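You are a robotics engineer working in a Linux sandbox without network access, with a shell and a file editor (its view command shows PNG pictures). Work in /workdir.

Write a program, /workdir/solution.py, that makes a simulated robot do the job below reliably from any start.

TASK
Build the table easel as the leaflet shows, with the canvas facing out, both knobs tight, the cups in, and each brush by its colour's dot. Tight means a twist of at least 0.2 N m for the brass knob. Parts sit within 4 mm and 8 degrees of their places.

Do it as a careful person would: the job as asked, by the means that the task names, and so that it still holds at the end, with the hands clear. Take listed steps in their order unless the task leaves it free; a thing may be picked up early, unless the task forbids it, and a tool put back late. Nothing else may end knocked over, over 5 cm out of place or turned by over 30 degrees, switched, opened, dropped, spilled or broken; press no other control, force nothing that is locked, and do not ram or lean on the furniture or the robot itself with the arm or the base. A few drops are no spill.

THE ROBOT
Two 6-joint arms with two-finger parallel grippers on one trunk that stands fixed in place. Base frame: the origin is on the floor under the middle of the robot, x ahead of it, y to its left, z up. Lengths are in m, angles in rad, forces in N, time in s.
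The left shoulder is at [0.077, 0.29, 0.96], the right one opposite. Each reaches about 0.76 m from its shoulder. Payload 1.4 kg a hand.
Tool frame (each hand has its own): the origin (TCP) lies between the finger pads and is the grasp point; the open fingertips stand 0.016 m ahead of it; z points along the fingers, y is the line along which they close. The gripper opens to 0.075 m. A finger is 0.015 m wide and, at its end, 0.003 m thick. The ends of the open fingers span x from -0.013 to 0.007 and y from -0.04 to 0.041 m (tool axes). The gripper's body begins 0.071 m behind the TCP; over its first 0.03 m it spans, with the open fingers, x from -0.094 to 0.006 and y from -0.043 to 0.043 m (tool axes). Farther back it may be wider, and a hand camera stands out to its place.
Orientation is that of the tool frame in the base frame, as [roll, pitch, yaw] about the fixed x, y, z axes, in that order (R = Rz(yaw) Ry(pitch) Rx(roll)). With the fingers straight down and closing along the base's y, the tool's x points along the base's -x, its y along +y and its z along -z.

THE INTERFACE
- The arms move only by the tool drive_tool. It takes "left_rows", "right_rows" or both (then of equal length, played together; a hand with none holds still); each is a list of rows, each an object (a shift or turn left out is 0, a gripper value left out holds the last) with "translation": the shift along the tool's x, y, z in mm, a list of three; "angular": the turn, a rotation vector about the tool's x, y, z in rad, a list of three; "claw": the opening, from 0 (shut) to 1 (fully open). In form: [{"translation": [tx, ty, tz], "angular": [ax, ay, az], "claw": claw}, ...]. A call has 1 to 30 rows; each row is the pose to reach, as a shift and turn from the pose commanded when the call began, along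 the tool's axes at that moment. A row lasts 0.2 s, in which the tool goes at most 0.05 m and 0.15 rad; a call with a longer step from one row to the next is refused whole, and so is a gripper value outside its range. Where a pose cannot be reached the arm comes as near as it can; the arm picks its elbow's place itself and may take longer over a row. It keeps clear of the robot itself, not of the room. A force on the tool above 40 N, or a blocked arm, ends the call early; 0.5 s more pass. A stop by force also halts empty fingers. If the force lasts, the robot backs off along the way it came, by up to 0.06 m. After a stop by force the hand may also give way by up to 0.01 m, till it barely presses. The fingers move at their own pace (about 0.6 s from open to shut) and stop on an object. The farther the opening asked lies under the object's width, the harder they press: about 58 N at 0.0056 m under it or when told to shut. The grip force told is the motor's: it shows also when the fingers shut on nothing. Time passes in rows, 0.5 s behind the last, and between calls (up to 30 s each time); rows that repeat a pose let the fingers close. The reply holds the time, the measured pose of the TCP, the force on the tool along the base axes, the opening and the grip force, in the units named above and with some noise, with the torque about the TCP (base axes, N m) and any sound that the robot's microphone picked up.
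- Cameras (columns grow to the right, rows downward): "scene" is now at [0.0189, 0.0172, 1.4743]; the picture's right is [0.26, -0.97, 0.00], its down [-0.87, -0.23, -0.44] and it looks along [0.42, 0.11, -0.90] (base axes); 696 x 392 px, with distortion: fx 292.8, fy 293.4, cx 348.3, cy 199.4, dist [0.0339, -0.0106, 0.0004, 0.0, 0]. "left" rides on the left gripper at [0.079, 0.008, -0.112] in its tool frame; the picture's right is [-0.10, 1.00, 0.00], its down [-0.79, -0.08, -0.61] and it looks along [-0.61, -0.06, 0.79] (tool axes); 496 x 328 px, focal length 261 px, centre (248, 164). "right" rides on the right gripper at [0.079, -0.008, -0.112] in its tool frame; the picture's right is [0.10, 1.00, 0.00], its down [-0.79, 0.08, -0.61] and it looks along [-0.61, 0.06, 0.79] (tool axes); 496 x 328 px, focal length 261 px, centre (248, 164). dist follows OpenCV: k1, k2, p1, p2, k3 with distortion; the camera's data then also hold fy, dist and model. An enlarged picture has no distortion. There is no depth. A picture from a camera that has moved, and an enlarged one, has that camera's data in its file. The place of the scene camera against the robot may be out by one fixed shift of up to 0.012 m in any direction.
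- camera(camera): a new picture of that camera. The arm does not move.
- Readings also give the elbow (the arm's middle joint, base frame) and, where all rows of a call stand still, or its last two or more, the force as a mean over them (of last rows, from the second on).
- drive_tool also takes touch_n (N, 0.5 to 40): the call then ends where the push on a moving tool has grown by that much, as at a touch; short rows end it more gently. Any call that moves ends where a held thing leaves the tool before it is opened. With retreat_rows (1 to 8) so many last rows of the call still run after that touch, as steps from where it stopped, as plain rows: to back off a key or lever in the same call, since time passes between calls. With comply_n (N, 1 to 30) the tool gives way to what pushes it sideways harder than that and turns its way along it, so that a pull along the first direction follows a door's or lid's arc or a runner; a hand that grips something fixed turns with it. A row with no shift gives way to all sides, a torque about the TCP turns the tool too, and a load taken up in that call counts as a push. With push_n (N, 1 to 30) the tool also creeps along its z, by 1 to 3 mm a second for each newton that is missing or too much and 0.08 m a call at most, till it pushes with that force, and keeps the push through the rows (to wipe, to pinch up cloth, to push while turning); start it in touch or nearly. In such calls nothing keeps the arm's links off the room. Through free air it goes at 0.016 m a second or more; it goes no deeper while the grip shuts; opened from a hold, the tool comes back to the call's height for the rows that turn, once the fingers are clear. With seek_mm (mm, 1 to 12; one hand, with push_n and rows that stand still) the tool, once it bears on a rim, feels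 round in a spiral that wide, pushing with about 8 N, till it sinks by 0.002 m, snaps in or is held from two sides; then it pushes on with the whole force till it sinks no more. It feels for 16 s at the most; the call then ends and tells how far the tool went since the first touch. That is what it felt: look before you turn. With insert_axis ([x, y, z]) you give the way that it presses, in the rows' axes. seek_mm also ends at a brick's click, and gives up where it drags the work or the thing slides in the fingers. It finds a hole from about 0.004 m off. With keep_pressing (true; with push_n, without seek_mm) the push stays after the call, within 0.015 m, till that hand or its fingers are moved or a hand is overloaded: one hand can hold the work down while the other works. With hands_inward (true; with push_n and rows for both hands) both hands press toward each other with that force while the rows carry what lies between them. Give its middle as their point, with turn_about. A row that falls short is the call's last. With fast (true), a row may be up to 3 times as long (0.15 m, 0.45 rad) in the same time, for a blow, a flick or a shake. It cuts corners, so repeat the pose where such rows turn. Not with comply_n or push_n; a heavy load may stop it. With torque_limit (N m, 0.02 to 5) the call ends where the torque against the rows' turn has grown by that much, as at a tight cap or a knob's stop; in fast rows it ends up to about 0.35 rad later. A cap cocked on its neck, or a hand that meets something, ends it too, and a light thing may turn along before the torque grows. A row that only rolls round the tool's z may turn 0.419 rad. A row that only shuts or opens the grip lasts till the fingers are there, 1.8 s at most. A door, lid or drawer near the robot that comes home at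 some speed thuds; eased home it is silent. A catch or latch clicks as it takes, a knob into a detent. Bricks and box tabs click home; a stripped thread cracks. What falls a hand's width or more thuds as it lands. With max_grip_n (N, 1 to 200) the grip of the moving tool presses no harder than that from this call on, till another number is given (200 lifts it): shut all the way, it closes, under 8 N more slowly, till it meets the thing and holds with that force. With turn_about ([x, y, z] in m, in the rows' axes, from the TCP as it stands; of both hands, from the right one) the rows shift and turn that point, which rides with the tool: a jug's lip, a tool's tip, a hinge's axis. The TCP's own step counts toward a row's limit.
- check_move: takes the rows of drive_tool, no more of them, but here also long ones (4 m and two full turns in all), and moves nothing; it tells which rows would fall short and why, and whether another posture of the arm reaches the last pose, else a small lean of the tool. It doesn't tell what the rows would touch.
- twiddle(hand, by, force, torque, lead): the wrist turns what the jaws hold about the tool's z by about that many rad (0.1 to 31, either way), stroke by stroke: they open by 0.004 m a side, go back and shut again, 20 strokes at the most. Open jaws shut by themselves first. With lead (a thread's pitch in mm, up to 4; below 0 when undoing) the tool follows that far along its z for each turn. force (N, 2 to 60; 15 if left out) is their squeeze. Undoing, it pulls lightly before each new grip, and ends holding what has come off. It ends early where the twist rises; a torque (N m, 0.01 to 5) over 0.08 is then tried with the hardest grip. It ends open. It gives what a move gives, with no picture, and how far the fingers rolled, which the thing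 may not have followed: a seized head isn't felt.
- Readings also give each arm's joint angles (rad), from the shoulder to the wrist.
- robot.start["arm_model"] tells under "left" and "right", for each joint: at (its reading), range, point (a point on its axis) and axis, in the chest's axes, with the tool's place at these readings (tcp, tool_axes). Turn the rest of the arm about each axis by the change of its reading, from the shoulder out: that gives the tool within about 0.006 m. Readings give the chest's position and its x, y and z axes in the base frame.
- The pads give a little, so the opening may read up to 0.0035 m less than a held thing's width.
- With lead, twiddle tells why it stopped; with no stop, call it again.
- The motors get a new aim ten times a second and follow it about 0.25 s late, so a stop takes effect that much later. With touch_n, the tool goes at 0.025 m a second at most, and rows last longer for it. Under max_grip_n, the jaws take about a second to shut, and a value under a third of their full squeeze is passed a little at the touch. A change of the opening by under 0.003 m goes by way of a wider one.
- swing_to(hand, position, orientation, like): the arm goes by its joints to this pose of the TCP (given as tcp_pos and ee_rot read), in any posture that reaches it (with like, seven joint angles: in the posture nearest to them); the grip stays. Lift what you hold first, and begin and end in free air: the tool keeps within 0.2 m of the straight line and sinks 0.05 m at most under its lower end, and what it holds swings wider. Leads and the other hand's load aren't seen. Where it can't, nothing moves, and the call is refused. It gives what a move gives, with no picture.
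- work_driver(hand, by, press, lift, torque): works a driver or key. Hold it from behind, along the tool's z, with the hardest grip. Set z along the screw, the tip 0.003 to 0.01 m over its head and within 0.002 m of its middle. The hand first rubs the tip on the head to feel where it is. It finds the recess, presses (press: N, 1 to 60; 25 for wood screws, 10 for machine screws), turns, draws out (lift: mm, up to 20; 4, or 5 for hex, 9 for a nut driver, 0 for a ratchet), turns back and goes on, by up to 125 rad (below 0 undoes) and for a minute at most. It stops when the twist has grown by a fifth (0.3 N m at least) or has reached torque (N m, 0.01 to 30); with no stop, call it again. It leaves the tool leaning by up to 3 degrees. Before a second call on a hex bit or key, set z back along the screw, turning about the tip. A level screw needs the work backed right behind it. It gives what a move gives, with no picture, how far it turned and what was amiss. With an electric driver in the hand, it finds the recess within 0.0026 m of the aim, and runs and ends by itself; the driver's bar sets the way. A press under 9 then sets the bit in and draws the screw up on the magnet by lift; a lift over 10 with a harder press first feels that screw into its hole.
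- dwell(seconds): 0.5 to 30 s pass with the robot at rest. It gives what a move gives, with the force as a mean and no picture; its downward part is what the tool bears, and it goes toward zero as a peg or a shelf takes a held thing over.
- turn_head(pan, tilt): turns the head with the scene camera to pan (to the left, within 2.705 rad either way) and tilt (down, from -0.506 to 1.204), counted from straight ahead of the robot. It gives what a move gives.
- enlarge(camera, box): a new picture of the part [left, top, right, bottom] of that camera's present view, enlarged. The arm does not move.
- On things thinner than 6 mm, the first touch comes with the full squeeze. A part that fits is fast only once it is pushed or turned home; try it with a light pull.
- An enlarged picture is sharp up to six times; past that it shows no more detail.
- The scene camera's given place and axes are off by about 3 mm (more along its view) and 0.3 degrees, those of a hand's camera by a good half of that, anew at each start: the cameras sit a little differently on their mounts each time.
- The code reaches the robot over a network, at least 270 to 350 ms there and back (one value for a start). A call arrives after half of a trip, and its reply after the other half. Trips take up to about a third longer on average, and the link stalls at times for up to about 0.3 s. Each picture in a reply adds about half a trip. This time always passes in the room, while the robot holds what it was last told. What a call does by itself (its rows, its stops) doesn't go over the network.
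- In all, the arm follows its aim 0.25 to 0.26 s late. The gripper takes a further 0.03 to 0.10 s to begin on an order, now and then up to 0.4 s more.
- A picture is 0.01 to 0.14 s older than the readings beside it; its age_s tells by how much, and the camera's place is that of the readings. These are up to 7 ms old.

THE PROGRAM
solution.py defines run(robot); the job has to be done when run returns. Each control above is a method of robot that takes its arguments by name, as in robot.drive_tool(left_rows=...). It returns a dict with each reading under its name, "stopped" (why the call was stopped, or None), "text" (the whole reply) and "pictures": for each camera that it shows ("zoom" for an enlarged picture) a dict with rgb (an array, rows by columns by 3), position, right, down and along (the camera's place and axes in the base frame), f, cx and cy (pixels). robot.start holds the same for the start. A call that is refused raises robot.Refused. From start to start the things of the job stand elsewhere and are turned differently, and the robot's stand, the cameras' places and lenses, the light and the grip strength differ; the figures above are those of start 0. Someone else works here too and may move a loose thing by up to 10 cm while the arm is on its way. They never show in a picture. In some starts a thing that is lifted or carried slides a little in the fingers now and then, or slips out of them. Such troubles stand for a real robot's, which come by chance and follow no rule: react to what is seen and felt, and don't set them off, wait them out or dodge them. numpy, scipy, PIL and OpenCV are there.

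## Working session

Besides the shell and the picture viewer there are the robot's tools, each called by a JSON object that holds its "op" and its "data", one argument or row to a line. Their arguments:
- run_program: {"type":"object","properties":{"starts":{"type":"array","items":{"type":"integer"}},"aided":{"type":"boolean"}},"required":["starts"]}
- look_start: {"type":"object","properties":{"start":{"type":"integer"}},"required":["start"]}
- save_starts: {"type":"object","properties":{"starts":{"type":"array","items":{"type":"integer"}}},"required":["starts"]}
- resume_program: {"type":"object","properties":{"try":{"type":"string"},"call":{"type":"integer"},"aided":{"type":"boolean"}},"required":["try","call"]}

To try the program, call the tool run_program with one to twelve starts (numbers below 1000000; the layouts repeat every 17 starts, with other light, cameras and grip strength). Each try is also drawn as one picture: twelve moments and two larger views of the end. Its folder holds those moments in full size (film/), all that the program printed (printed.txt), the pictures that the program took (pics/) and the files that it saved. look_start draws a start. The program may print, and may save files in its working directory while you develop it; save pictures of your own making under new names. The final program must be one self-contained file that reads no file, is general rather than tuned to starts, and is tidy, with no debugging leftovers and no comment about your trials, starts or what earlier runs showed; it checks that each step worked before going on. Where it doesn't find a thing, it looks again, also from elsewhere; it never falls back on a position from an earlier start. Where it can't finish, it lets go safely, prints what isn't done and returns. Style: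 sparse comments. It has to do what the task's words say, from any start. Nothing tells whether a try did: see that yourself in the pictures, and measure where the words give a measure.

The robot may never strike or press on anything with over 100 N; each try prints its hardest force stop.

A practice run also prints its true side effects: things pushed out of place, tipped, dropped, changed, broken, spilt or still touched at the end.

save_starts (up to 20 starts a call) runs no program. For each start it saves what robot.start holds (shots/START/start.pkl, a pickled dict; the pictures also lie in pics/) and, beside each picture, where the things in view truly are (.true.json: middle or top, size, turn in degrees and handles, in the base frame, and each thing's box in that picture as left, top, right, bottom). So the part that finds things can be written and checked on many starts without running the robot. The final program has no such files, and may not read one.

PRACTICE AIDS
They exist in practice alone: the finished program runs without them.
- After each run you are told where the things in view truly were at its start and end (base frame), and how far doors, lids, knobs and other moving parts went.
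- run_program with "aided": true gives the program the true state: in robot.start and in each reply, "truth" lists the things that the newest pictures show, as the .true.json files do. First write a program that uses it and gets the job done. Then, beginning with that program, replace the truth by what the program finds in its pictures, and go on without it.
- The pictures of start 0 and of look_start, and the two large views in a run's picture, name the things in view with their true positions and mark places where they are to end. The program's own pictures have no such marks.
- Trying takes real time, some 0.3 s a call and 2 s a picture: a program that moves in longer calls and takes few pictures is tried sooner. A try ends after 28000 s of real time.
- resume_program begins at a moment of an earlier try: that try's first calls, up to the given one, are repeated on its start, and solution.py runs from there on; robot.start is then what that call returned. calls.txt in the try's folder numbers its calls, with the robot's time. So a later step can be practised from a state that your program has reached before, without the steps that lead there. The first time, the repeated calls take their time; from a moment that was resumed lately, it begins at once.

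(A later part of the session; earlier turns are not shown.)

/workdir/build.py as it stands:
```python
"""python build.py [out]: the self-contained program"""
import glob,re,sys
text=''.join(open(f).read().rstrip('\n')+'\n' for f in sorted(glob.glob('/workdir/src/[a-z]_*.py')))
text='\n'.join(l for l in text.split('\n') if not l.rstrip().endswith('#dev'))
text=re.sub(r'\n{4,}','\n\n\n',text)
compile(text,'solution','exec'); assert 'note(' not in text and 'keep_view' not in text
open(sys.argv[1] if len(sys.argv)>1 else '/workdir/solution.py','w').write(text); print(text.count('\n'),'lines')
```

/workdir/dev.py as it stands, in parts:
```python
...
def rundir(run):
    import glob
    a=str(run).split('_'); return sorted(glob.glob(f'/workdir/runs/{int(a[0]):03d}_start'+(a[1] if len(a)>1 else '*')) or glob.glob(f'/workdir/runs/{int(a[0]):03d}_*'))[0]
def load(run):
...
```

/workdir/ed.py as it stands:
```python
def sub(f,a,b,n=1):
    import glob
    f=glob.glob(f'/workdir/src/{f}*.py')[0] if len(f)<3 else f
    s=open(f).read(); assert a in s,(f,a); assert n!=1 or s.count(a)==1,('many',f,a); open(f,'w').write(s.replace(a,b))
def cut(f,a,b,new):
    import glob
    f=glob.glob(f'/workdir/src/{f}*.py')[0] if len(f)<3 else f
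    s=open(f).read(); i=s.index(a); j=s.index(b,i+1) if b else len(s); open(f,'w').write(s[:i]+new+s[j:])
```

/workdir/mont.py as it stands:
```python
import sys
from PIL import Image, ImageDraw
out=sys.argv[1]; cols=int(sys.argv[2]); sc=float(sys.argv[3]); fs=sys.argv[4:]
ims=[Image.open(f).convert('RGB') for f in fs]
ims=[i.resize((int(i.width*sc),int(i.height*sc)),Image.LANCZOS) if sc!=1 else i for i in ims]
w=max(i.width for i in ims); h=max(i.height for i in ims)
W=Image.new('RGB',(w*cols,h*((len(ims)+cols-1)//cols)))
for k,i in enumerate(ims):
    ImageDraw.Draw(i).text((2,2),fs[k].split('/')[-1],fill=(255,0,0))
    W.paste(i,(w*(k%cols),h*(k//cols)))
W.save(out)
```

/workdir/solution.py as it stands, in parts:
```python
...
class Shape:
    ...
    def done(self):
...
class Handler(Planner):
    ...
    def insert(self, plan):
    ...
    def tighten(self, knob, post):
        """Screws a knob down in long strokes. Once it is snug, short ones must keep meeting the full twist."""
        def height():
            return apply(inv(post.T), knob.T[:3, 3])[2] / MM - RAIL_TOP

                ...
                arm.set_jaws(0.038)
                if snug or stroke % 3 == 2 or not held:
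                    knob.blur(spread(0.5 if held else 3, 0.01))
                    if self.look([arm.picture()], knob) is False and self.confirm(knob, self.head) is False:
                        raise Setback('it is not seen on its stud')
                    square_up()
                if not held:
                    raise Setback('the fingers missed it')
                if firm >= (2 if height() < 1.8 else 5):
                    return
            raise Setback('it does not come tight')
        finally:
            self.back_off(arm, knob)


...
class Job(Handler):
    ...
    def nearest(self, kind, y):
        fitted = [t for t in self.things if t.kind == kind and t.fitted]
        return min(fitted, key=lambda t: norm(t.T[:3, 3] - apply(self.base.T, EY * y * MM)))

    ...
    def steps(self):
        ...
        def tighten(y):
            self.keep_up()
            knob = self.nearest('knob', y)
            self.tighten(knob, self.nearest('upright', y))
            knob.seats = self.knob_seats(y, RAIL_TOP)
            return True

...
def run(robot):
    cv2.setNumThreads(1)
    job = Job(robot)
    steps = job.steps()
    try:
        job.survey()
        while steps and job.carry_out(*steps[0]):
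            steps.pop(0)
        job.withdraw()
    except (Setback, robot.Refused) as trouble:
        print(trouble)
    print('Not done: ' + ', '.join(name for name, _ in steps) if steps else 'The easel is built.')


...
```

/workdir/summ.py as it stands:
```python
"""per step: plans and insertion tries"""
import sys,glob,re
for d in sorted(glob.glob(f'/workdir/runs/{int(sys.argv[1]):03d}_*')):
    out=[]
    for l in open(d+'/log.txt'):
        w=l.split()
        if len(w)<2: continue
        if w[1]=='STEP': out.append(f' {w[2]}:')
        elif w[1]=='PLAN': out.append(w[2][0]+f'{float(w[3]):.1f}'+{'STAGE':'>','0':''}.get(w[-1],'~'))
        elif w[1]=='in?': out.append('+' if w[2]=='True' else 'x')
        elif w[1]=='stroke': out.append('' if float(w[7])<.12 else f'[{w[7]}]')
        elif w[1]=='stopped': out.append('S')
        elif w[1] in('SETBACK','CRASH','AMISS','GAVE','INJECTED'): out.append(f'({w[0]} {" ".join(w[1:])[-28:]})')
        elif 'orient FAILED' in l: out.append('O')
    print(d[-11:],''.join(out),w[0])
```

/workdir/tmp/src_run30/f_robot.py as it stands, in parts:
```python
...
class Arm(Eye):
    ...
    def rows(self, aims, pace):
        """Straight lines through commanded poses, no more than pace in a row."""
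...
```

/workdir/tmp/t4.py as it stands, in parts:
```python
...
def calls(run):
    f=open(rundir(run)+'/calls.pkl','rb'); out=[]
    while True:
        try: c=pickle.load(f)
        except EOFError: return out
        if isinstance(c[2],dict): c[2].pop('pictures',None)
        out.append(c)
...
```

```bash
cd /workdir; python summ.py 30; grep -H "SLID\|HOMED\|RECONS\|FAILED\|suspect\|doubt [a-z]" runs/030_*/log.txt | sed 's/runs.030_start//; s/.log.txt//' | cut -c1-150 | head -70; grep -H "stroke" runs/030_*/log.txt | sed 's/runs.030_start//; s/.log.txt//' | awk '$8>0.1 || $10=="True"' | cut -c1-150
```

```text
30_start300  0: 1:l1.5+ 2:r1.5+ 3:l2.8+ 4:r2.5+ 5:r2.4+ 6:l2.8+ 7:r3.8+ 8:l2.5+ 9:l1.5+ 10:l1.7+ 11:S[0.14][0.39][0.45] 12:r1.8+ 13:S[0.14][0.47][0.47] 14:l1.3+ 15:r1.3+ 16:r2.2+ 17:r2.2+ 18:r1.8+ 19:r1.8+ 20: #831
30_start301  0: 1:r1.3+ 2:r1.2+ 3:l2.7+ 4:r2.6>r2.4+ 5:r2.6>r2.1+ 6:l2.1+ 7:r1.6+ 8:l2.5>l1.3+ 9:l0.9+ 10:l1.6+ 11:[0.80][0.79] 12:r7.8O+ 13:S[0.14][0.31][0.53] 14:r1.2+ 15:r1.0+ 16:r1.9+ 17:r1.9+ 18:r1.5+ 19:r1.5+ 20: #897
30_start302  0: 1:r1.4+ 2:r1.3+ 3:l3.7+ 4:r2.4+ 5:r2.2+ 6:l3.1+ 7:r3.4+ 8:l2.2>r2.0+ 9:l1.7+ 10:r1.6+ 11:S[0.14][0.21][0.83][0.19][0.39][0.39] 12:r1.5+ 13:S[0.14][0.47][0.54] 14:r1.2+ 15:r1.2+ 16:r2.1+ 17:r2.0+ 18:r1.7+ 19:r1.7+ 20: #902
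30_start303  0: 1:l1.4+ 2:r1.5+ 3:l2.8+ 4:r2.4+ 5:r2.3+ 6:l2.9+ 7:r4.2+ 8:l2.7+ 9:l1.5+ 10:l1.6+ 11:[0.52][0.48] 12:l1.7+ 13:S[0.14][0.67][0.24][0.36][0.36] 14:l1.2+ 15:r1.3+ 16:r2.2+ 17:r2.1+ 18:r1.8+ 19:r1.8+ 20: #877
300:#193 doubt upright 38 0.32
300:#197 doubt upright 74 0.30
300:#229 suspect green 14 0.43 0.75
300:#230 follow FAILED green s27:0.36/-0.4 col 0.75 x2 0.17 [0.0 0.0 0.0 0.0 0.0 0.0]
301:#216 doubt upright 116 0.14
301:#220 doubt upright 69 0.28
301:#264 doubt upright 31 0.21
301:#268 doubt upright 117 0.33
301:#338 suspect knob 15 0.00 0.12
301:#339 follow FAILED knob s70:0.00/0.0 col 0.06 x2 0.00 [0.0 0.0 0.0 0.0 0.0 0.0]
301:#596 orient FAILED scene 63 0.64
302:#161 suspect rail 9 0.01 0.75
302:#162 follow FAILED rail s34:0.20/0.2 col 0.75 x2 11.64 [0.0 0.0 0.0 0.0 0.0 0.0]
302:#176 follow FAILED rail l301:0.96/0.1 s291:0.96/-0.1 col 0.98 x2 1.66 [0.0 0.0 0.0 0.0 0.0 0.0]
302:#231 doubt upright 122 0.14
302:#235 doubt upright 109 0.07
302:#307 suspect knob 19 0.10 0.08
302:#308 follow FAILED knob s60:0.03/0.0 col 0.07 x2 1.44 [0.0 0.0 0.0 0.0 0.0 0.0]
302:#361 follow FAILED clamp r190:0.65/0.8 s265:0.71/-0.9 col 0.95 x2 33.84 [0.0 0.0 0.0 0.0 0.0 0.0]
303:#63 SLID upright 0.06 -4
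303:#197 doubt upright 110 0.16
303:#201 doubt upright 149 0.23
303:#230 doubt upright 101 0.07
303:#234 doubt upright 100 0.19
303:#235 suspect green 10 0.33 0.75
303:#236 follow FAILED green s30:0.30/0.1 col 0.75 x2 0.04 [0.0 0.0 0.0 0.0 0.0 0.0]
303:#309 doubt upright 33 0.31
300:#472  stroke 16 True now -63 twist 0.14 snug False T [0.0 -0.5 -0.2] w 24.30 56.50 height -0.00
300:#477  stroke 17 True now -28 twist 0.39 snug True T [-0.4 -1.1 4.4] w 24.30 56.90 height -0.64
300:#482  stroke 18 True now -28 twist 0.45 snug True T [0.0 -0.9 5.0] w 24.30 57.10 height -0.79
300:#616  stroke 18 True now -35 twist 0.14 snug False T [0.3 0.5 -0.2] w 24.30 56.70 height -0.34
300:#621  stroke 19 True now -42 twist 0.47 snug True T [-0.7 -1.0 5.2] w 24.30 57.30 height -0.48
300:#626  stroke 20 True now -42 twist 0.47 snug True T [-0.5 0.4 5.2] w 24.00 57.40 height -0.49
301:#561  stroke 16 True now -91 twist 0.80 snug False T [-1.0 -0.1 8.5] w 24.70 56.30 height -0.00
301:#566  stroke 17 True now -28 twist 0.79 snug True T [-1.2 -0.6 8.4] w 24.70 56.20 height 0.16
301:#682  stroke 16 True now 56 twist 0.14 snug False T [0.0 0.2 -0.1] w 24.70 55.80 height -0.02
301:#687  stroke 17 True now 14 twist 0.31 snug True T [2.4 -1.2 3.6] w 24.50 56.30 height -0.43
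301:#692  stroke 18 True now 14 twist 0.53 snug True T [2.0 0.2 5.8] w 24.70 55.40 height -0.48
302:#541  stroke 17 True now -49 twist 0.14 snug False T [0.3 -0.1 0.3] w 24.30 58.40 height -0.00
302:#546  stroke 18 True now -42 twist 0.21 snug True T [-0.5 0.2 2.6] w 24.60 59.60 height 0.05
302:#551  stroke 19 True now -35 twist 0.83 snug True T [-1.0 0.3 8.8] w 24.30 58.80 height 0.20
302:#556  stroke 20 True now -42 twist 0.19 snug True T [-1.9 -1.7 2.4] w 24.30 58.20 height 0.23
302:#561  stroke 21 True now -42 twist 0.39 snug True T [-1.5 -0.6 4.4] w 24.30 58.80 height 0.28
302:#566  stroke 22 True now -42 twist 0.39 snug True T [-1.6 0.0 4.4] w 24.30 58.50 height 0.24
302:#694  stroke 19 True now 28 twist 0.14 snug False T [-0.1 0.2 0.0] w 24.60 59.30 height -0.00
302:#701  stroke 20 True now 14 twist 0.47 snug True T [1.3 -0.5 5.2] w 25.00 58.60 height -0.09
302:#707  stroke 21 True now 14 twist 0.54 snug True T [3.2 0.0 5.9] w 24.00 59.00 height -0.03
303:#486  stroke 16 True now -84 twist 0.52 snug False T [0.8 0.0 5.7] w 24.70 57.40 height -0.00
303:#491  stroke 17 True now -21 twist 0.48 snug True T [-0.4 -0.8 5.3] w 24.70 57.70 height 0.12
303:#544  stroke 1 True now -35 twist 0.14 snug False T [-0.1 0.1 -0.5] w 24.50 57.70 height 5.44
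303:#549  stroke 2 True now -42 twist 0.06 snug True T [-0.7 -0.4 1.1] w 24.70 58.40 height 5.15
303:#652  stroke 22 True now -77 twist 0.67 snug False T [-0.5 -0.6 7.2] w 24.50 57.40 height -0.00
303:#660  stroke 23 True now -42 twist 0.24 snug True T [0.2 -1.0 2.9] w 24.30 57.90 height -0.56
303:#666  stroke 24 True now -42 twist 0.36 snug True T [-0.5 -0.9 4.1] w 24.50 58.20 height -0.20
303:#671  stroke 25 True now -42 twist 0.36 snug True T [-1.0 -0.9 4.1] w 24.50 58.40 height -0.07
```

```bash
cd /workdir; cat > tmp/e34.py <<'E'
import sys; sys.path.insert(0,'/workdir')
from ed import *
sub('i',"""                if firm >= (2 if height() < 1.8 else 5):
                    return
""","""                if firm >= (2 if height() < 1.8 else 5):
                    return twist
""")
sub('j',"""            self.tighten(knob, self.nearest('upright', y))
""","""            twist = self.tighten(knob, self.nearest('upright', y))
            print('The %s knob holds against %.2f N m.' % ('left' if y > 0 else 'right', twist))
""")
sub('j',"'The easel is built.'","'All steps are done.'")
E
python tmp/e34.py && python build.py && cp solution.py tmp/solution_31.py && diff tmp/solution_30.py solution.py; grep -n "#" solution.py | cut -c1-170; grep -n "open(\|pickle\|import " solution.py; timeout 300 ./py mock.py 9 13 | cut -c1-200
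```

```text
2496 lines
2231c2231
<                     return
---
>                     return twist
2363c2363,2364
<             self.tighten(knob, self.nearest('upright', y))
---
>             twist = self.tighten(knob, self.nearest('upright', y))
>             print('The %s knob holds against %.2f N m.' % ('left' if y > 0 else 'right', twist))
2495c2496
<     print('Not done: ' + ', '.join(name for name, _ in steps) if steps else 'The easel is built.')
---
>     print('Not done: ' + ', '.join(name for name, _ in steps) if steps else 'All steps are done.')
16:# ---------------------------------------------------------------- geometry
131:# ---------------------------------------------------------------- arm kinematics
204:# ---------------------------------------------------------------- shapes (given in mm, kept in m)
211:        self.grain, self.crisp = grain * MM, crisp  # crisp: how surely an edge between two faces in sight shows
391:# ---------------------------------------------------------------- the kit and the robot
392:# The easel's frame: origin on the mat between the mortises, x to the back, y to the left.
393:# Every part is drawn as it sits in the finished easel; the peg points along its own z.
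403:TIGHT = 0.27  # N m, with a margin over the 0.2 asked for
543:# ---------------------------------------------------------------- pictures and edge fitting
550:PAINTS = {  # hue, saturation and value, once the mat has been balanced to MAT_COLOUR
603:        shaded = self.eye.name != 'scene'  # a hand shades what its camera sees
827:# ---------------------------------------------------------------- what is believed about robot and parts
915:        if self.fitted and self.kind == 'upright':  # it can only rock in its mortise
1019:        [0.025] * 6,                                   # the joints' zeros
1020:        [0.0, 0.004, 0.004, 0.015, 0.02, 0.02],        # sag for each N m
1021:        [0.0, 0.002, 0.002, 0.004, 0.004, 0.004],      # play taken up by gravity
1022:        [0.002] * 6,                                   # play taken up by the last move
1023:        [0.005] * 6,                                   # the joints' gains
1024:        [0.0012, 0.0012, 0.0012, 0.002, 0.002, 0.003], # what changes from stop to stop
1025:        [0.009, 0.009, 0.009, 0.008, 0.008, 0.008],    # the shoulder's place
1026:        [0.0018, 0.0018, 0.003, 0.004, 0.004, 0.004]]) # the camera's place on the hand
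1029:    FRICTION = np.array([[0.14, 0.0, 0.18, 0.025, 0.025, 0.015], [0, 0.045, 0, 0, 0, 0]])  # N m, and share of the load
1211:# ---------------------------------------------------------------- finding and following the parts
1215:RESTS = {  # the ways in which a part can lie, as turns about its y; the usual ones come first
1220:SLOTS = {  # where the racks hold parts upright
1548:# ---------------------------------------------------------------- grasps and paths
1749:        if body[2][1][0, 3] - arm.mount[0, 3] < 0.4:  # the robot guards its trunk by the readings
1961:# ---------------------------------------------------------------- handling a part
2237:# ---------------------------------------------------------------- the job
2309:    # Where the parts belong
2353:    # The steps
1:import contextlib
2:import copy
3:import itertools
4:import math
5:from types import SimpleNamespace
7:import cv2
8:import numpy as np
9:from scipy.linalg import block_diag
10:from scipy.spatial import ConvexHull
The left knob holds against 0.28 N m.
The right knob holds against 0.28 N m.
9 [0.47 0.15] upr:l1.3 upr:l1.4 bra:l2.1 peg:l4.4 peg:r4.3 led:l2.2 can:r2.4 cla:l1.9 rai:l1.2 kno:l1.6 turn:l-84..49/45 kno:r1.6 turn:l-91..42/45 cup:l1.1 cup:l1.2 red:r2.2 yel:l1.9 gre:r1.7 blu:r1.7
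The left knob holds against 0.28 N m.
The right knob holds against 0.28 N m.
13 [0.52 0.  ] upr:r1.4 upr:r1.3 bra:l4.1 peg:r2.4 peg:r2.2 led:l3.0 can:r3.2 cla:l2.8> cla:l2.3 (33s) rai:l1.6 kno:r1.5 turn:l-91..35/50 kno:r1.5 turn:r-35..91/50 cup:r1.2 cup:r1.2 red:r2.1 yel:r2.0 
#235   route 228
```

{"op": "run_program", "data": {
  "starts": [304,305,306,308]
}}

```text
start 304: the program ran to its end; ended at 1843 s after 906 calls; force stops 0; side effects: none; picture: runs/031_start304/film.png
truly, at the start (base frame, m): easel upright middle [0.54, -0.14, 0.863], turned -90.0 degrees; ledge peg middle [0.344, -0.17, 0.756], turned -90.0 degrees; easel upright middle [0.47, -0.14, 0.863], turned -90.0 degrees; ledge peg middle [0.344, -0.23, 0.756], turned -90.0 degrees; bottom brace middle [0.44, 0.24, 0.765], turned 0.0 degrees; canvas ledge middle [0.44, 0.304, 0.771], turned 0.0 degrees; canvas clamp middle [0.44, 0.387, 0.761], turned -180.0 degrees; top rail middle [0.44, 0.44, 0.764], turned 0.0 degrees; painted canvas middle [0.55, -0.275, 0.799], turned -90.0 degrees; dipping cup middle [0.292, -0.119, 0.769], turned -173.0 degrees; dipping cup middle [0.421, -0.213, 0.769], turned -92.0 degrees; red stencil brush middle [0.475, -0.295, 0.802], turned -90.0 degrees; yellow stencil brush middle [0.475, -0.205, 0.802], turned -90.0 degrees; green stencil brush middle [0.475, -0.34, 0.802], turned -90.0 degrees; blue stencil brush middle [0.475, -0.25, 0.802], turned -90.0 degrees; brass knob middle [0.32, -0.294, 0.756], turned 70.0 degrees
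truly, at the end (base frame, m): easel upright middle [0.468, -0.02, 0.868], turned -91.0 degrees; ledge peg middle [0.467, 0.119, 0.807], turned -87.0 degrees; easel upright middle [0.469, 0.119, 0.868], turned -90.0 degrees; ledge peg middle [0.465, -0.02, 0.807], turned -86.0 degrees; bottom brace middle [0.47, 0.049, 0.783], turned -90.0 degrees; canvas ledge middle [0.463, 0.049, 0.825], turned -90.0 degrees; canvas clamp middle [0.461, 0.05, 0.928], turned -90.0 degrees; top rail middle [0.467, 0.05, 0.964], turned -91.0 degrees; painted canvas middle [0.454, 0.047, 0.876], turned -90.0 degrees; dipping cup middle [0.377, 0.08, 0.777], turned -112.0 degrees; dipping cup middle [0.377, 0.021, 0.777], turned -62.0 degrees; red stencil brush middle [0.378, 0.168, 0.81], turned -29.0 degrees; yellow stencil brush middle [0.378, 0.13, 0.81], turned 30.0 degrees; green stencil brush middle [0.377, -0.03, 0.81], turned -60.0 degrees; blue stencil brush middle [0.376, -0.068, 0.81], turned -29.0 degrees; brass knob middle [0.468, 0.119, 0.976], turned 45.0 degrees
The left knob holds against 0.49 N m.
The right knob holds against 0.66 N m.
All steps are done.

start 305: the program ran to its end; ended at 1999 s after 963 calls; force stops 0; side effects: none; picture: runs/031_start305/film.png
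truly, at the start (base frame, m): easel upright middle [0.49, -0.19, 0.863], turned -90.0 degrees; ledge peg middle [0.294, -0.22, 0.756], turned -90.0 degrees; easel upright middle [0.42, -0.19, 0.863], turned -90.0 degrees; ledge peg middle [0.294, -0.28, 0.756], turned -90.0 degrees; bottom brace middle [0.39, 0.19, 0.765], turned 0.0 degrees; canvas ledge middle [0.39, 0.254, 0.771], turned 0.0 degrees; top rail middle [0.39, 0.39, 0.764], turned 0.0 degrees; painted canvas middle [0.5, -0.325, 0.799], turned -90.0 degrees; dipping cup middle [0.369, -0.222, 0.769], turned 100.0 degrees; dipping cup middle [0.366, -0.289, 0.769], turned 42.0 degrees; red stencil brush middle [0.425, -0.345, 0.802], turned -90.0 degrees; yellow stencil brush middle [0.425, -0.255, 0.802], turned -90.0 degrees; green stencil brush middle [0.425, -0.39, 0.802], turned -90.0 degrees; blue stencil brush middle [0.425, -0.3, 0.802], turned -90.0 degrees; brass knob middle [0.244, -0.357, 0.756], turned -20.0 degrees; brass knob middle [0.431, -0.464, 0.747], turned 165.0 degrees
truly, at the end (base frame, m): easel upright middle [0.419, -0.07, 0.868], turned -91.0 degrees; ledge peg middle [0.416, -0.07, 0.807], turned -85.0 degrees; easel upright middle [0.42, 0.069, 0.868], turned -90.0 degrees; ledge peg middle [0.416, 0.07, 0.807], turned -93.0 degrees; bottom brace middle [0.42, 0.0, 0.783], turned -90.0 degrees; canvas ledge middle [0.413, 0.0, 0.825], turned -90.0 degrees; canvas clamp middle [0.413, 0.0, 0.929], turned -90.0 degrees; top rail middle [0.42, -0.001, 0.964], turned -91.0 degrees; painted canvas middle [0.405, -0.001, 0.876], turned -90.0 degrees; dipping cup middle [0.326, -0.029, 0.777], turned 131.0 degrees; dipping cup middle [0.327, 0.03, 0.777], turned 73.0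 degrees; red stencil brush middle [0.328, 0.118, 0.81], turned -30.0 degrees; yellow stencil brush middle [0.328, 0.08, 0.81], turned 31.0 degrees; green stencil brush middle [0.327, -0.08, 0.81], turned -46.0 degrees; blue stencil brush middle [0.326, -0.117, 0.81], turned -30.0 degrees; brass knob middle [0.42, 0.069, 0.976], turned -144.0 degrees
left knob: it does not lie as it did
left knob: stopped in row 9 (left hand): the held thing left the tool; the commanded pose is now the measured one
The left knob holds against 0.55 N m.
The right knob holds against 0.44 N m.
All steps are done.

start 306: the program ran to its end; ended at 1749 s after 816 calls; force stops 0; side effects: none; picture: runs/031_start306/film.png
truly, at the start (base frame, m): easel upright middle [0.59, -0.09, 0.863], turned -90.0 degrees; ledge peg middle [0.394, -0.12, 0.756], turned -90.0 degrees; easel upright middle [0.52, -0.09, 0.863], turned -90.0 degrees; ledge peg middle [0.394, -0.18, 0.756], turned -90.0 degrees; bottom brace middle [0.49, 0.29, 0.765], turned 0.0 degrees; canvas ledge middle [0.49, 0.354, 0.771], turned 0.0 degrees; canvas clamp middle [0.49, 0.437, 0.761], turned -180.0 degrees; top rail middle [0.49, 0.49, 0.764], turned 0.0 degrees; painted canvas middle [0.6, -0.225, 0.799], turned -90.0 degrees; dipping cup middle [0.47, -0.09, 0.769], turned 51.0 degrees; dipping cup middle [0.45, -0.177, 0.769], turned -90.0 degrees; red stencil brush middle [0.525, -0.245, 0.802], turned -90.0 degrees; yellow stencil brush middle [0.525, -0.155, 0.802], turned -90.0 degrees; green stencil brush middle [0.525, -0.29, 0.802], turned -90.0 degrees; blue stencil brush middle [0.525, -0.2, 0.802], turned -90.0 degrees; brass knob middle [0.352, -0.216, 0.756],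 turned 163.0 degrees
truly, at the end (base frame, m): easel upright middle [0.519, 0.03, 0.868], turned -91.0 degrees; ledge peg middle [0.517, 0.17, 0.807], turned -94.0 degrees; easel upright middle [0.52, 0.17, 0.868], turned -90.0 degrees; ledge peg middle [0.514, 0.029, 0.807], turned -86.0 degrees; bottom brace middle [0.52, 0.099, 0.783], turned -90.0 degrees; canvas ledge middle [0.513, 0.099, 0.825], turned -90.0 degrees; canvas clamp middle [0.512, 0.101, 0.929], turned -90.0 degrees; top rail middle [0.518, 0.101, 0.964], turned -91.0 degrees; painted canvas middle [0.504, 0.096, 0.876], turned -90.0 degrees; dipping cup middle [0.427, 0.129, 0.777], turned 96.0 degrees; dipping cup middle [0.427, 0.07, 0.777], turned -61.0 degrees; red stencil brush middle [0.428, 0.218, 0.81], turned -30.0 degrees; yellow stencil brush middle [0.428, 0.18, 0.81], turned -15.0 degrees; green stencil brush middle [0.427, 0.02, 0.81], turned -60.0 degrees; blue stencil brush middle [0.426, -0.019, 0.81], turned -45.0 degrees; brass knob middle [0.519, 0.171, 0.976], turned -177.0 degrees
The left knob holds against 0.27 N m.
The right knob holds against 0.67 N m.
All steps are done.

start 308: the program ran to its end; ended at 2013 s after 970 calls; force stops 0; side effects: none; picture: runs/031_start308/film.png
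truly, at the start (base frame, m): easel upright middle [0.64, -0.19, 0.863], turned -90.0 degrees; ledge peg middle [0.444, -0.22, 0.756], turned -90.0 degrees; easel upright middle [0.57, -0.19, 0.863], turned -90.0 degrees; ledge peg middle [0.444, -0.28, 0.756], turned -90.0 degrees; bottom brace middle [0.54, 0.19, 0.765], turned 0.0 degrees; canvas ledge middle [0.54, 0.254, 0.771], turned 0.0 degrees; canvas clamp middle [0.54, 0.337, 0.761], turned -180.0 degrees; top rail middle [0.54, 0.39, 0.764], turned 0.0 degrees; painted canvas middle [0.65, -0.325, 0.799], turned -90.0 degrees; dipping cup middle [0.401, -0.171, 0.769], turned 61.0 degrees; dipping cup middle [0.5, -0.277, 0.769], turned -90.0 degrees; red stencil brush middle [0.575, -0.345, 0.802], turned -90.0 degrees; yellow stencil brush middle [0.575, -0.255, 0.802], turned -90.0 degrees; green stencil brush middle [0.575, -0.39, 0.802], turned -90.0 degrees; blue stencil brush middle [0.575, -0.3, 0.802], turned -90.0 degrees; brass knob middle [0.379, -0.361, 0.749], turned 124.0 degrees
truly, at the end (base frame, m): easel upright middle [0.54, -0.067, 0.868], turned -90.0 degrees; ledge peg middle [0.535, -0.068, 0.807], turned -85.0 degrees; easel upright middle [0.538, 0.072, 0.868], turned -89.0 degrees; ledge peg middle [0.534, 0.072, 0.807], turned -84.0 degrees; bottom brace middle [0.539, 0.003, 0.783], turned -89.0 degrees; canvas ledge middle [0.532, 0.003, 0.825], turned -89.0 degrees; canvas clamp middle [0.532, 0.002, 0.929], turned -89.0 degrees; top rail middle [0.538, 0.003, 0.964], turned -89.0 degrees; painted canvas middle [0.524, 0.0, 0.876], turned -89.0 degrees; dipping cup middle [0.446, 0.031, 0.777], turned 64.0 degrees; dipping cup middle [0.447, -0.029, 0.777], turned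 -73.0 degrees; red stencil brush middle [0.444, 0.119, 0.81], turned -43.0 degrees; yellow stencil brush middle [0.445, 0.081, 0.81], turned 31.0 degrees; green stencil brush middle [0.448, -0.079, 0.81], turned -44.0 degrees; blue stencil brush middle [0.448, -0.117, 0.81], turned -28.0 degrees; brass knob middle [0.538, 0.072, 0.976], turned 135.0 degrees
The left knob holds against 0.83 N m.
The right knob holds against 0.32 N m.
All steps are done.
```

```bash
cd /workdir; for d in runs/02[2-9]_* runs/030_*; do echo "== $d"; awk '/STEP 7/{f=1} /STEP 8/{f=0} f' $d/log.txt | grep "hover\|relax\|in?\|RESULT\|true" | tail -8 | grep -v "^$" | cut -c1-110 | awk '/true/{t=$0; next} {print} END{print t}'; grep FINAL $d/log.txt | grep -o "painted canvas\[[^]]*\][0-9.]*\|bottom brace\[[^]]*\]\|canvas ledge\[[^]]*\]" | tr '\n' ' '; echo; done 2>/dev/null | head -190; python - <<'E'
import json
d=json.load(open('/workdir/shots/0/pics/000_scene.true.json')); print(d.keys()); print([t for t in d['things'] if 'painted' in t['name']]); print({k:v for k,v in d.items() if k!='things'})
E
```

```text
== runs/022_start20
#317   hover 15.56 [-1.2 -1.5 -0.0 -5.5 -0.7 0.8]
#321   relax -0.54 [-1.8 0.3 -0.0 4.6 -0.2 1.3] F [0.5 1.3 0.8] lag [-0.7 5.3 -7.5 5.5 -1.4 0.7]
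#323   in? True -0.51 [-1.1 -0.5 -0.0 4.7 3.0 12.2]
#327 RESULT canvas [-1.4 -0.7 -0.4 2.1 27.9 9.5]
#327      true [-16.0 -1.0 127.0] err [0.8 -0.3 -0.8] tilt 0.6/0 dyaw 0.1
bottom brace[0.0 -1.0 34.0] canvas ledge[-7.0 -1.0 76.0] painted canvas[-17.0 -2.0 127.0]1 
== runs/022_start24
#306   hover 16.74 [0.7 -2.3 0.0 -4.3 -3.6 -6.1]
#309   relax -0.02 [-0.9 0.5 -0.0 -0.4 -1.7 -0.1] F [3.3 2.0 2.1] lag [-1.2 -2.0 9.4 -9.9 -0.5 1.0]
#311   in? True -0.37 [-1.2 -0.2 -0.0 0.3 -0.5 -1.2]
#315 RESULT canvas [-0.5 0.1 -0.4 2.4 45.0 3.2]
#315      true [-16.0 -1.0 127.0] err [0.4 0.1 -0.5] tilt 0.3/0 dyaw -0.3
bottom brace[0.0 -1.0 34.0] canvas ledge[-7.0 -1.0 76.0] painted canvas[-16.0 -1.0 127.0]1 
== runs/022_start30
#293   hover 16.35 [0.7 0.3 0.0 -2.4 -3.3 -3.9]
#297   relax 0.42 [-1.1 2.2 -0.0 4.1 0.9 2.3] F [0.6 0.1 0.7] lag [-1.2 3.7 -5.0 2.3 -0.6 -1.6]
#299   in? True -1.00 [1.8 1.0 0.0 3.4 -4.8 15.7]
#303 RESULT canvas [1.6 1.4 -2.0 4.0 1.2 5.9]
#303      true [-15.0 0.0 127.0] err [1.0 -0.1 -1.0] tilt 1.0/1 dyaw 0.1
bottom brace[0.0 -1.0 34.0] canvas ledge[-7.0 -1.0 76.0] painted canvas[-16.0 0.0 127.0]1 
== runs/022_start39
#348   hover 14.44 [-0.1 -0.5 0.0 -5.5 0.1 -5.4]
#352   relax -1.51 [-2.6 0.9 -0.0 2.4 4.0 2.4] F [1.8 1.3 1.1] lag [-1.1 1.0 2.3 -3.0 0.0 -0.4]
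#354   in? True -1.50 [-1.3 1.2 -0.0 5.4 -0.4 6.6]
#358 RESULT canvas [-1.4 0.9 -1.0 1.1 20.8 3.5]
#358      true [-16.0 0.0 127.0] err [-0.1 -0.3 -0.3] tilt 0.2/0 dyaw 0.2
bottom brace[0.0 -1.0 34.0] canvas ledge[-8.0 -1.0 76.0] painted canvas[-17.0 0.0 127.0]1 
== runs/023_start21
#367   hover 17.14 [-0.2 -1.3 -0.0 -3.1 5.4 -1.4]
#371   relax 0.30 [-0.2 -0.5 -0.0 2.6 -3.3 3.9] F [0.7 1.0 1.9] lag [-0.4 2.6 -4.2 2.0 -0.2 -0.7]
#373   in? True 0.42 [-2.4 -1.4 -0.0 2.7 23.3 12.1]
#377 RESULT canvas [-1.8 -1.5 0.5 -2.7 28.2 7.6]
#377      true [-15.0 -2.0 127.0] err [-1.2 -0.4 0.3] tilt 0.6/1 dyaw 0.0
bottom brace[0.0 -1.0 34.0] canvas ledge[-7.0 -1.0 76.0] painted canvas[-16.0 -3.0 127.0]1 
== runs/023_start25

bottom brace[0.0 -1.0 34.0] canvas ledge[-30.0 254.0 22.0] painted canvas[80.0 -325.0 50.0]0 
== runs/023_start27

bottom brace[0.0 1.0 34.0] canvas ledge[-30.0 254.0 22.0] painted canvas[80.0 -325.0 50.0]0 
== runs/023_start33
#373   hover 17.11 [0.7 -0.1 0.0 1.8 -5.6 -0.4]
#377   relax 0.88 [0.3 0.6 0.0 3.5 1.4 1.5] F [7.0 6.5 2.4] lag [-0.5 -2.1 8.3 -7.5 1.4 0.1]
#379   in? True -0.00 [-0.8 0.1 -0.0 3.3 2.4 0.6]
#383 RESULT canvas [-1.4 -0.1 -0.5 0.8 31.4 3.3]
#383      true [-16.0 0.0 127.0] err [-0.1 0.2 -0.6] tilt 0.8/1 dyaw 0.5
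bottom brace[0.0 0.0 34.0] canvas ledge[-7.0 0.0 76.0] painted canvas[-16.0 -1.0 127.0]2 
== runs/024_start28
#361   hover 17.88 [0.2 -0.3 0.0 -2.8 -1.1 -3.5]
#365   relax -0.82 [-0.8 -0.5 -0.0 -0.7 -2.6 -0.5] F [-0.8 -0.7 0.1] lag [-0.1 2.7 -2.0 -1.8 -2.6 -1.3]
#367   in? True -1.38 [0.8 0.1 0.0 -0.9 -2.7 -3.6]
#371 RESULT canvas [2.1 0.8 -1.3 4.6 49.9 3.0]
#371      true [-15.0 0.0 127.0] err [2.3 -0.1 -1.5] tilt 0.9/1 dyaw 0.0
bottom brace[0.0 -1.0 34.0] canvas ledge[-8.0 0.0 76.0] painted canvas[-17.0 0.0 127.0]1 
== runs/024_start29

bottom brace[0.0 0.0 34.0] canvas ledge[-30.0 254.0 22.0] painted canvas[80.0 -325.0 50.0]0 
== runs/024_start42

bottom brace[-30.0 189.0 16.0] canvas ledge[-30.0 253.0 22.0] painted canvas[80.0 -326.0 50.0]0 
== runs/024_start44

bottom brace[1.0 0.0 34.0] canvas ledge[-30.0 254.0 22.0] painted canvas[80.0 -325.0 50.0]0 
== runs/029_start12

bottom brace[2.0 0.0 42.0] canvas ledge[-30.0 255.0 22.0] painted canvas[81.0 -324.0 50.0]0 
== runs/029_start14
#290   hover 15.46 [0.6 -0.1 0.0 4.3 -1.5 0.5]
#294   relax -1.69 [-1.3 -1.9 -0.0 -2.6 -1.7 -5.0] F [0.5 0.3 -0.4] lag [0.2 9.3 -15.0 11.2 -0.7 -0.5]
#296   in? True -0.44 [-0.9 -2.3 -0.0 -5.8 1.0 -10.6]
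#300 RESULT canvas [0.3 -1.9 -0.2 2.9 57.9 -1.0]
#300      true [-16.0 -2.0 127.0] err [1.2 -0.4 -0.3] tilt 0.4/0 dyaw -0.2
bottom brace[0.0 -1.0 34.0] canvas ledge[-7.0 -1.0 76.0] painted canvas[-15.0 -3.0 127.0]2 
== runs/029_start15
#395   in? False 9.77 [-3.4 1.2 -0.0 6.2 18.8 11.0]
#398   hover 17.34 [0.7 -2.4 0.0 -6.0 0.5 -8.4]
#402   relax -0.16 [-0.3 3.8 -0.0 3.9 -4.0 4.6] F [-1.7 -0.7 -0.6] lag [-1.2 3.4 -1.9 1.7 -0.6 -0.8]
#404   in? True -0.30 [0.0 2.0 -0.0 2.0 -3.0 6.7]
#408 RESULT canvas [0.0 1.9 -0.1 0.5 13.7 4.7]
#408      true [-15.0 2.0 127.0] err [0.2 -1.2 -0.5] tilt 0.2/0 dyaw 0.0
bottom brace[0.0 -1.0 34.0] canvas ledge[-7.0 -1.0 76.0] painted canvas[-15.0 0.0 127.0]2 
== runs/029_start8
#350   hover 17.37 [-0.6 0.7 -0.0 -5.7 -1.7 0.7]
#354   relax -0.02 [-1.2 -1.0 -0.0 0.3 2.1 4.3] F [1.3 1.2 1.3] lag [1.3 3.3 -2.3 -0.6 -0.9 -0.3]
#356   in? True -0.05 [1.0 -1.0 0.0 -0.7 -13.7 8.6]
#360 RESULT canvas [0.2 -1.3 0.3 -0.4 8.1 8.9]
#360      true [-15.0 -2.0 127.0] err [-0.2 0.1 0.3] tilt 0.5/0 dyaw -0.1
bottom brace[0.0 -1.0 34.0] canvas ledge[-7.0 -1.0 76.0] painted canvas[-15.0 -3.0 127.0]2 
== runs/030_start300
#291   hover 16.55 [-0.6 -0.5 -0.0 0.8 -7.0 -2.0]
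#295   relax 0.73 [0.4 0.4 0.0 2.9 -1.2 1.7] F [1.2 -0.2 0.9] lag [0.4 0.5 1.2 -0.5 -3.0 -0.9]
#297   in? True -1.94 [0.4 -1.0 -0.0 1.6 4.6 1.7]
#301 RESULT canvas [0.5 -1.2 -1.6 -1.1 16.8 0.9]


== runs/030_start301
#327   hover 16.21 [-1.9 0.5 -0.0 0.4 2.7 -2.0]
#331   relax -0.51 [-1.7 -0.7 -0.0 1.8 0.4 1.4] F [1.8 1.5 1.2] lag [-1.5 1.6 0.4 -0.0 0.4 -0.3]
#333   in? True -0.76 [-1.6 0.6 -0.0 10.8 3.5 2.1]
#337 RESULT canvas [-2.1 0.2 -1.8 4.1 40.0 3.9]


== runs/030_start302
#296   hover 15.48 [-0.2 -0.6 -0.0 -0.7 3.9 7.4]
#300   relax 0.44 [-0.9 -0.4 0.0 1.6 3.9 2.4] F [-0.9 -0.5 0.3] lag [-1.4 1.9 0.2 0.6 -0.1 1.7]
#302   in? True -0.71 [0.8 -0.8 0.0 1.7 5.1 13.4]
#306 RESULT canvas [0.9 -0.4 -1.7 4.1 13.5 5.3]


== runs/030_start303
#300   hover 16.54 [0.2 -1.6 -0.0 1.1 0.1 0.2]
#303   relax 1.03 [-0.6 1.6 0.0 0.4 7.7 0.4] F [-1.0 -0.9 0.5] lag [0.1 0.5 1.7 -1.1 -1.6 -2.4]
#305   in? True -1.11 [0.4 0.2 0.0 2.0 1.4 0.8]
#309 RESULT canvas [2.1 0.7 -0.8 6.1 48.0 3.4]


dict_keys(['time_s', 'things'])
[{'name': 'painted canvas', 'centre': [0.6, -0.225, 0.799], 'size': [0.16, 0.013, 0.1], 'yaw': -90.0, 'tilt': 0, 'foot_top_z': [0.749, 0.849], 'box': [451, 128, 525, 165]}]
{'time_s': 0.0}
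```

```bash
cd /workdir; python mont.py tmp/m.png 2 1 $(for s in 304 305 306 308; do ls runs/031_start$s/pics/*.png | sort -t/ -k4 -n | tail -1; done)
```

```text
(no output)
```

View /workdir/tmp/m.png

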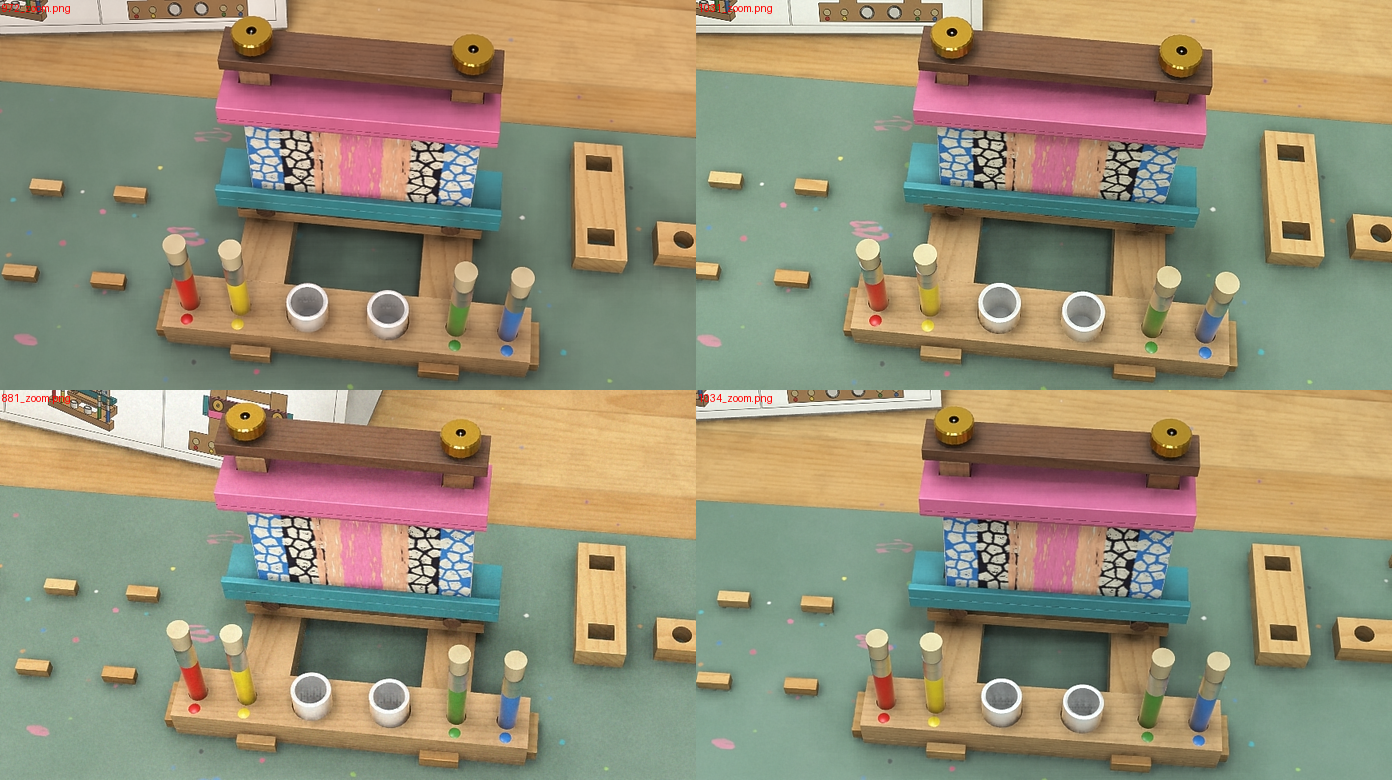

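```bash
cd /workdir; ls start0/pics pics | head -30; python mont.py tmp/m.png 2 1.5 start0/pics/000_left.png start0/pics/000_right.png
```

```text
pics:

start0/pics:
000_left.json
000_left.png
000_right.json
000_right.png
000_scene.json
000_scene.png
```

View /workdir/tmp/m.png

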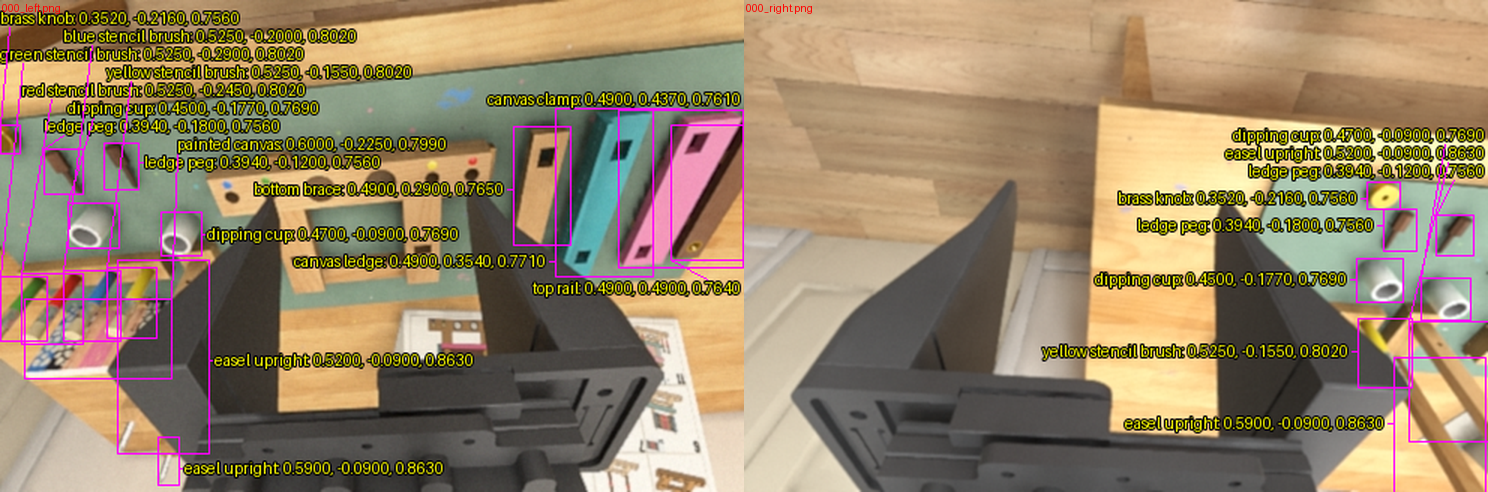

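```bash
cd /workdir; cat > tmp/fin.py <<'E'
from harness import *
for run in sys.argv[1:]:
    f=open(rundir(run)+'/calls.pkl','rb'); hist={}; n=-1
    steps={int(l.split()[0][1:]):int(l.split()[2]) for l in open(rundir(run)+'/log.txt') if ' STEP ' in l}; k=0; rows={}
    while True:
        try: c=pickle.load(f)
        except EOFError: break
        n+=1; k=steps.get(n,k)
        tr=c[2].get('truth') if isinstance(c[2],dict) else None
        if tr and k>=6 and sum('peg' in t['name'] for t in tr)==2 and any('brace' in t['name'] for t in tr):
            b=np.array([t['centre'] for t in tr if 'brace' in t['name']][0])
            s=' '.join(f"[{(t['centre'][0]-b[0])*1e3:.0f} y{t['yaw']+90:.0f} t{t['tilt']}]" for t in sorted(tr,key=lambda t:-t['centre'][1]) if 'peg' in t['name'])
            rows.setdefault(k,s); last=tr
    print(run,*[f'{k}:{rows[k]}' for k in (6,7,9,12,20) if k in rows])
    print('      tilts',*[f"{t['name'].split()[-1][:3]}{t['tilt']}" for t in last])
print([t for t in last if 'peg' in t['name']])
E
./py tmp/fin.py 22_20 22_24 22_30 22_39 23_21 23_33 24_28 29_14 29_15 29_8; grep -h "RESULT peg" runs/029_*/log.txt runs/030_*/log.txt
```

```text
22_20 6:[-4 y-2 t92] [-4 y2 t92] 7:[-4 y-3 t92] [-3 y2 t92] 9:[-4 y-4 t94] [-4 y5 t94] 12:[-3 y-3 t94] [-5 y5 t94] 20:[-3 y-4 t94] [-5 y4 t94]
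      tilts upr1 peg94 upr1 peg94 bra0 led4 cla1 rai1 can1 cup0 cup0 bru0 bru0 bru0 bru0 kno1
22_24 6:[-3 y2 t92] [-3 y2 t92] 7:[-3 y2 t93] [-4 y3 t93] 9:[-4 y3 t94] [-4 y4 t94] 12:[-4 y4 t94] [-5 y4 t94] 20:[-4 y4 t94] [-5 y5 t94]
      tilts upr1 peg94 upr1 peg94 bra0 led3 cla1 rai1 can1 cup0 cup0 bru0 bru0 bru0 bru0 kno1
22_30 6:[-3 y1 t92] [-3 y2 t92] 7:[-3 y1 t92] [-4 y3 t93] 9:[-3 y4 t94] [-4 y5 t94] 12:[-3 y4 t94] [-5 y5 t94] 20:[-3 y3 t94] [-5 y5 t94]
      tilts upr1 peg94 upr1 peg94 bra0 led3 cla1 rai1 can1 cup0 cup0 bru0 bru0 bru0 bru0 kno1
22_39 6:[-3 y3 t92] [-4 y2 t92] 7:[-4 y3 t93] [-4 y3 t93] 9:[-4 y4 t94] [-5 y3 t94] 12:[-4 y4 t94] [-5 y2 t94] 20:[-3 y4 t94] [-5 y3 t94]
      tilts upr1 peg94 upr1 peg94 bra0 led4 cla1 rai1 can1 cup0 cup0 bru0 bru0 bru0 bru0 kno1
23_21 6:[-3 y1 t92] [-3 y3 t92] 7:[-3 y2 t92] [-3 y3 t92] 9:[-4 y4 t94] [-5 y4 t94] 12:[-4 y3 t94] [-5 y3 t94] 20:[-4 y4 t94] [-5 y5 t94]
      tilts upr1 peg94 upr1 peg94 bra0 led4 cla1 rai1 can1 cup0 cup0 bru0 bru0 bru0 bru0 kno1
23_33 6:[-4 y2 t92] [-4 y2 t92] 7:[-4 y3 t93] [-4 y3 t93] 9:[-4 y5 t94] [-4 y4 t94] 12:[-4 y4 t94] [-5 y4 t94] 20:[-4 y3 t93] [-5 y4 t93]
      tilts upr0 peg93 upr0 peg93 bra0 led3 cla2 rai0 can2 cup0 cup0 bru0 bru0 bru0 bru0 kno0
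24_28 6:[-4 y-2 t92] [-4 y1 t92] 7:[-3 y-2 t92] [-4 y2 t92] 9:[-4 y-4 t94] [-4 y4 t94] 12:[-4 y-4 t94] [-5 y4 t94] 20:[-4 y-4 t94] [-6 y4 t94]
      tilts upr1 peg94 upr1 peg94 bra0 led4 cla1 rai1 can1 cup0 cup0 bru0 bru0 bru0 bru0 kno1
29_14 6:[-4 y-2 t92] [-4 y1 t92] 7:[-4 y-3 t93] [-4 y3 t93] 9:[-4 y-4 t94] [-4 y4 t94] 12:[-4 y-3 t94] [-5 y4 t94] 20:[-3 y-4 t93] [-5 y3 t93]
      tilts upr0 peg93 upr0 peg93 bra0 led3 cla2 rai0 can2 cup0 cup0 bru0 bru0 bru0 bru0 kno0
29_15 6:[-3 y2 t92] [-4 y1 t92] 7:[-3 y3 t92] [-4 y3 t92] 9:[-4 y4 t94] [-5 y4 t94] 12:[-3 y3 t94] [-5 y4 t94] 20:[-3 y3 t93] [-5 y4 t93]
      tilts upr0 peg93 upr0 peg93 bra0 led3 cla2 rai0 can2 cup0 cup0 bru0 bru0 bru0 bru0 kno0
29_8 6:[-3 y-2 t92] [-3 y4 t92] 7:[-2 y-3 t92] [-3 y3 t93] 9:[-3 y-3 t94] [-4 y5 t94] 12:[-4 y-3 t94] [-5 y5 t94] 20:[-4 y-2 t93] [-5 y5 t93]
      tilts upr0 peg93 upr0 peg93 bra0 led3 cla2 rai0 can2 cup0 cup0 bru0 bru0 bru0 bru0 kno0
[{'name': 'ledge peg', 'centre': [0.415, -0.02, 0.807], 'size': [0.014, 0.014, 0.048], 'yaw': -85.0, 'tilt': 93, 'foot_top_z': [0.795, 0.818]}, {'name': 'ledge peg', 'centre': [0.416, 0.119, 0.807], 'size': [0.014, 0.014, 0.048], 'yaw': -92.0, 'tilt': 93, 'foot_top_z': [0.795, 0.818]}]
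#195 RESULT peg [0.4 0.3 -1.2 2.2 -1.7 16.3]
#226 RESULT peg [0.1 0.0 -1.1 -4.3 2.5 5.5]
#258 RESULT peg [-2.0 -1.3 -0.4 -0.8 17.1 -4.4]
#284 RESULT peg [-1.3 0.2 -1.0 -11.6 -52.7 -0.6]
#309 RESULT peg [-11.4 -0.0 -0.9 -14.0 -29.7 0.3]
#326 RESULT peg [0.3 0.4 -1.0 -2.5 -6.7 -10.1]
#204 RESULT peg [-2.3 -0.5 -0.3 -1.0 3.6 -2.2]
#239 RESULT peg [-0.1 0.8 -1.4 -9.0 -9.0 -6.5]
#260 RESULT peg [-0.9 -0.5 0.3 -8.3 2.1 10.1]
#290 RESULT peg [0.3 -0.5 -1.1 2.8 -6.2 12.3]
#197 RESULT peg [0.4 -0.2 -1.3 7.5 -16.7 0.1]
#228 RESULT peg [0.6 -0.0 -1.1 1.1 -10.0 -4.5]
#192 RESULT peg [-2.2 -1.5 0.1 -11.6 2.0 10.3]
#220 RESULT peg [0.4 -0.2 -1.1 -9.7 -19.8 19.3]
#238 RESULT peg [-2.8 -1.8 -0.0 -14.6 4.8 2.8]
#268 RESULT peg [0.3 -0.6 -1.6 14.4 -2.4 27.1]
#207 RESULT peg [1.1 -0.5 -1.6 4.2 -8.2 -12.2]
#235 RESULT peg [-0.0 0.1 -0.9 6.6 -9.9 -5.9]
#201 RESULT peg [0.1 -0.4 -1.2 5.1 -21.5 -4.0]
#234 RESULT peg [0.1 0.1 -1.3 -5.3 -6.3 18.2]
```

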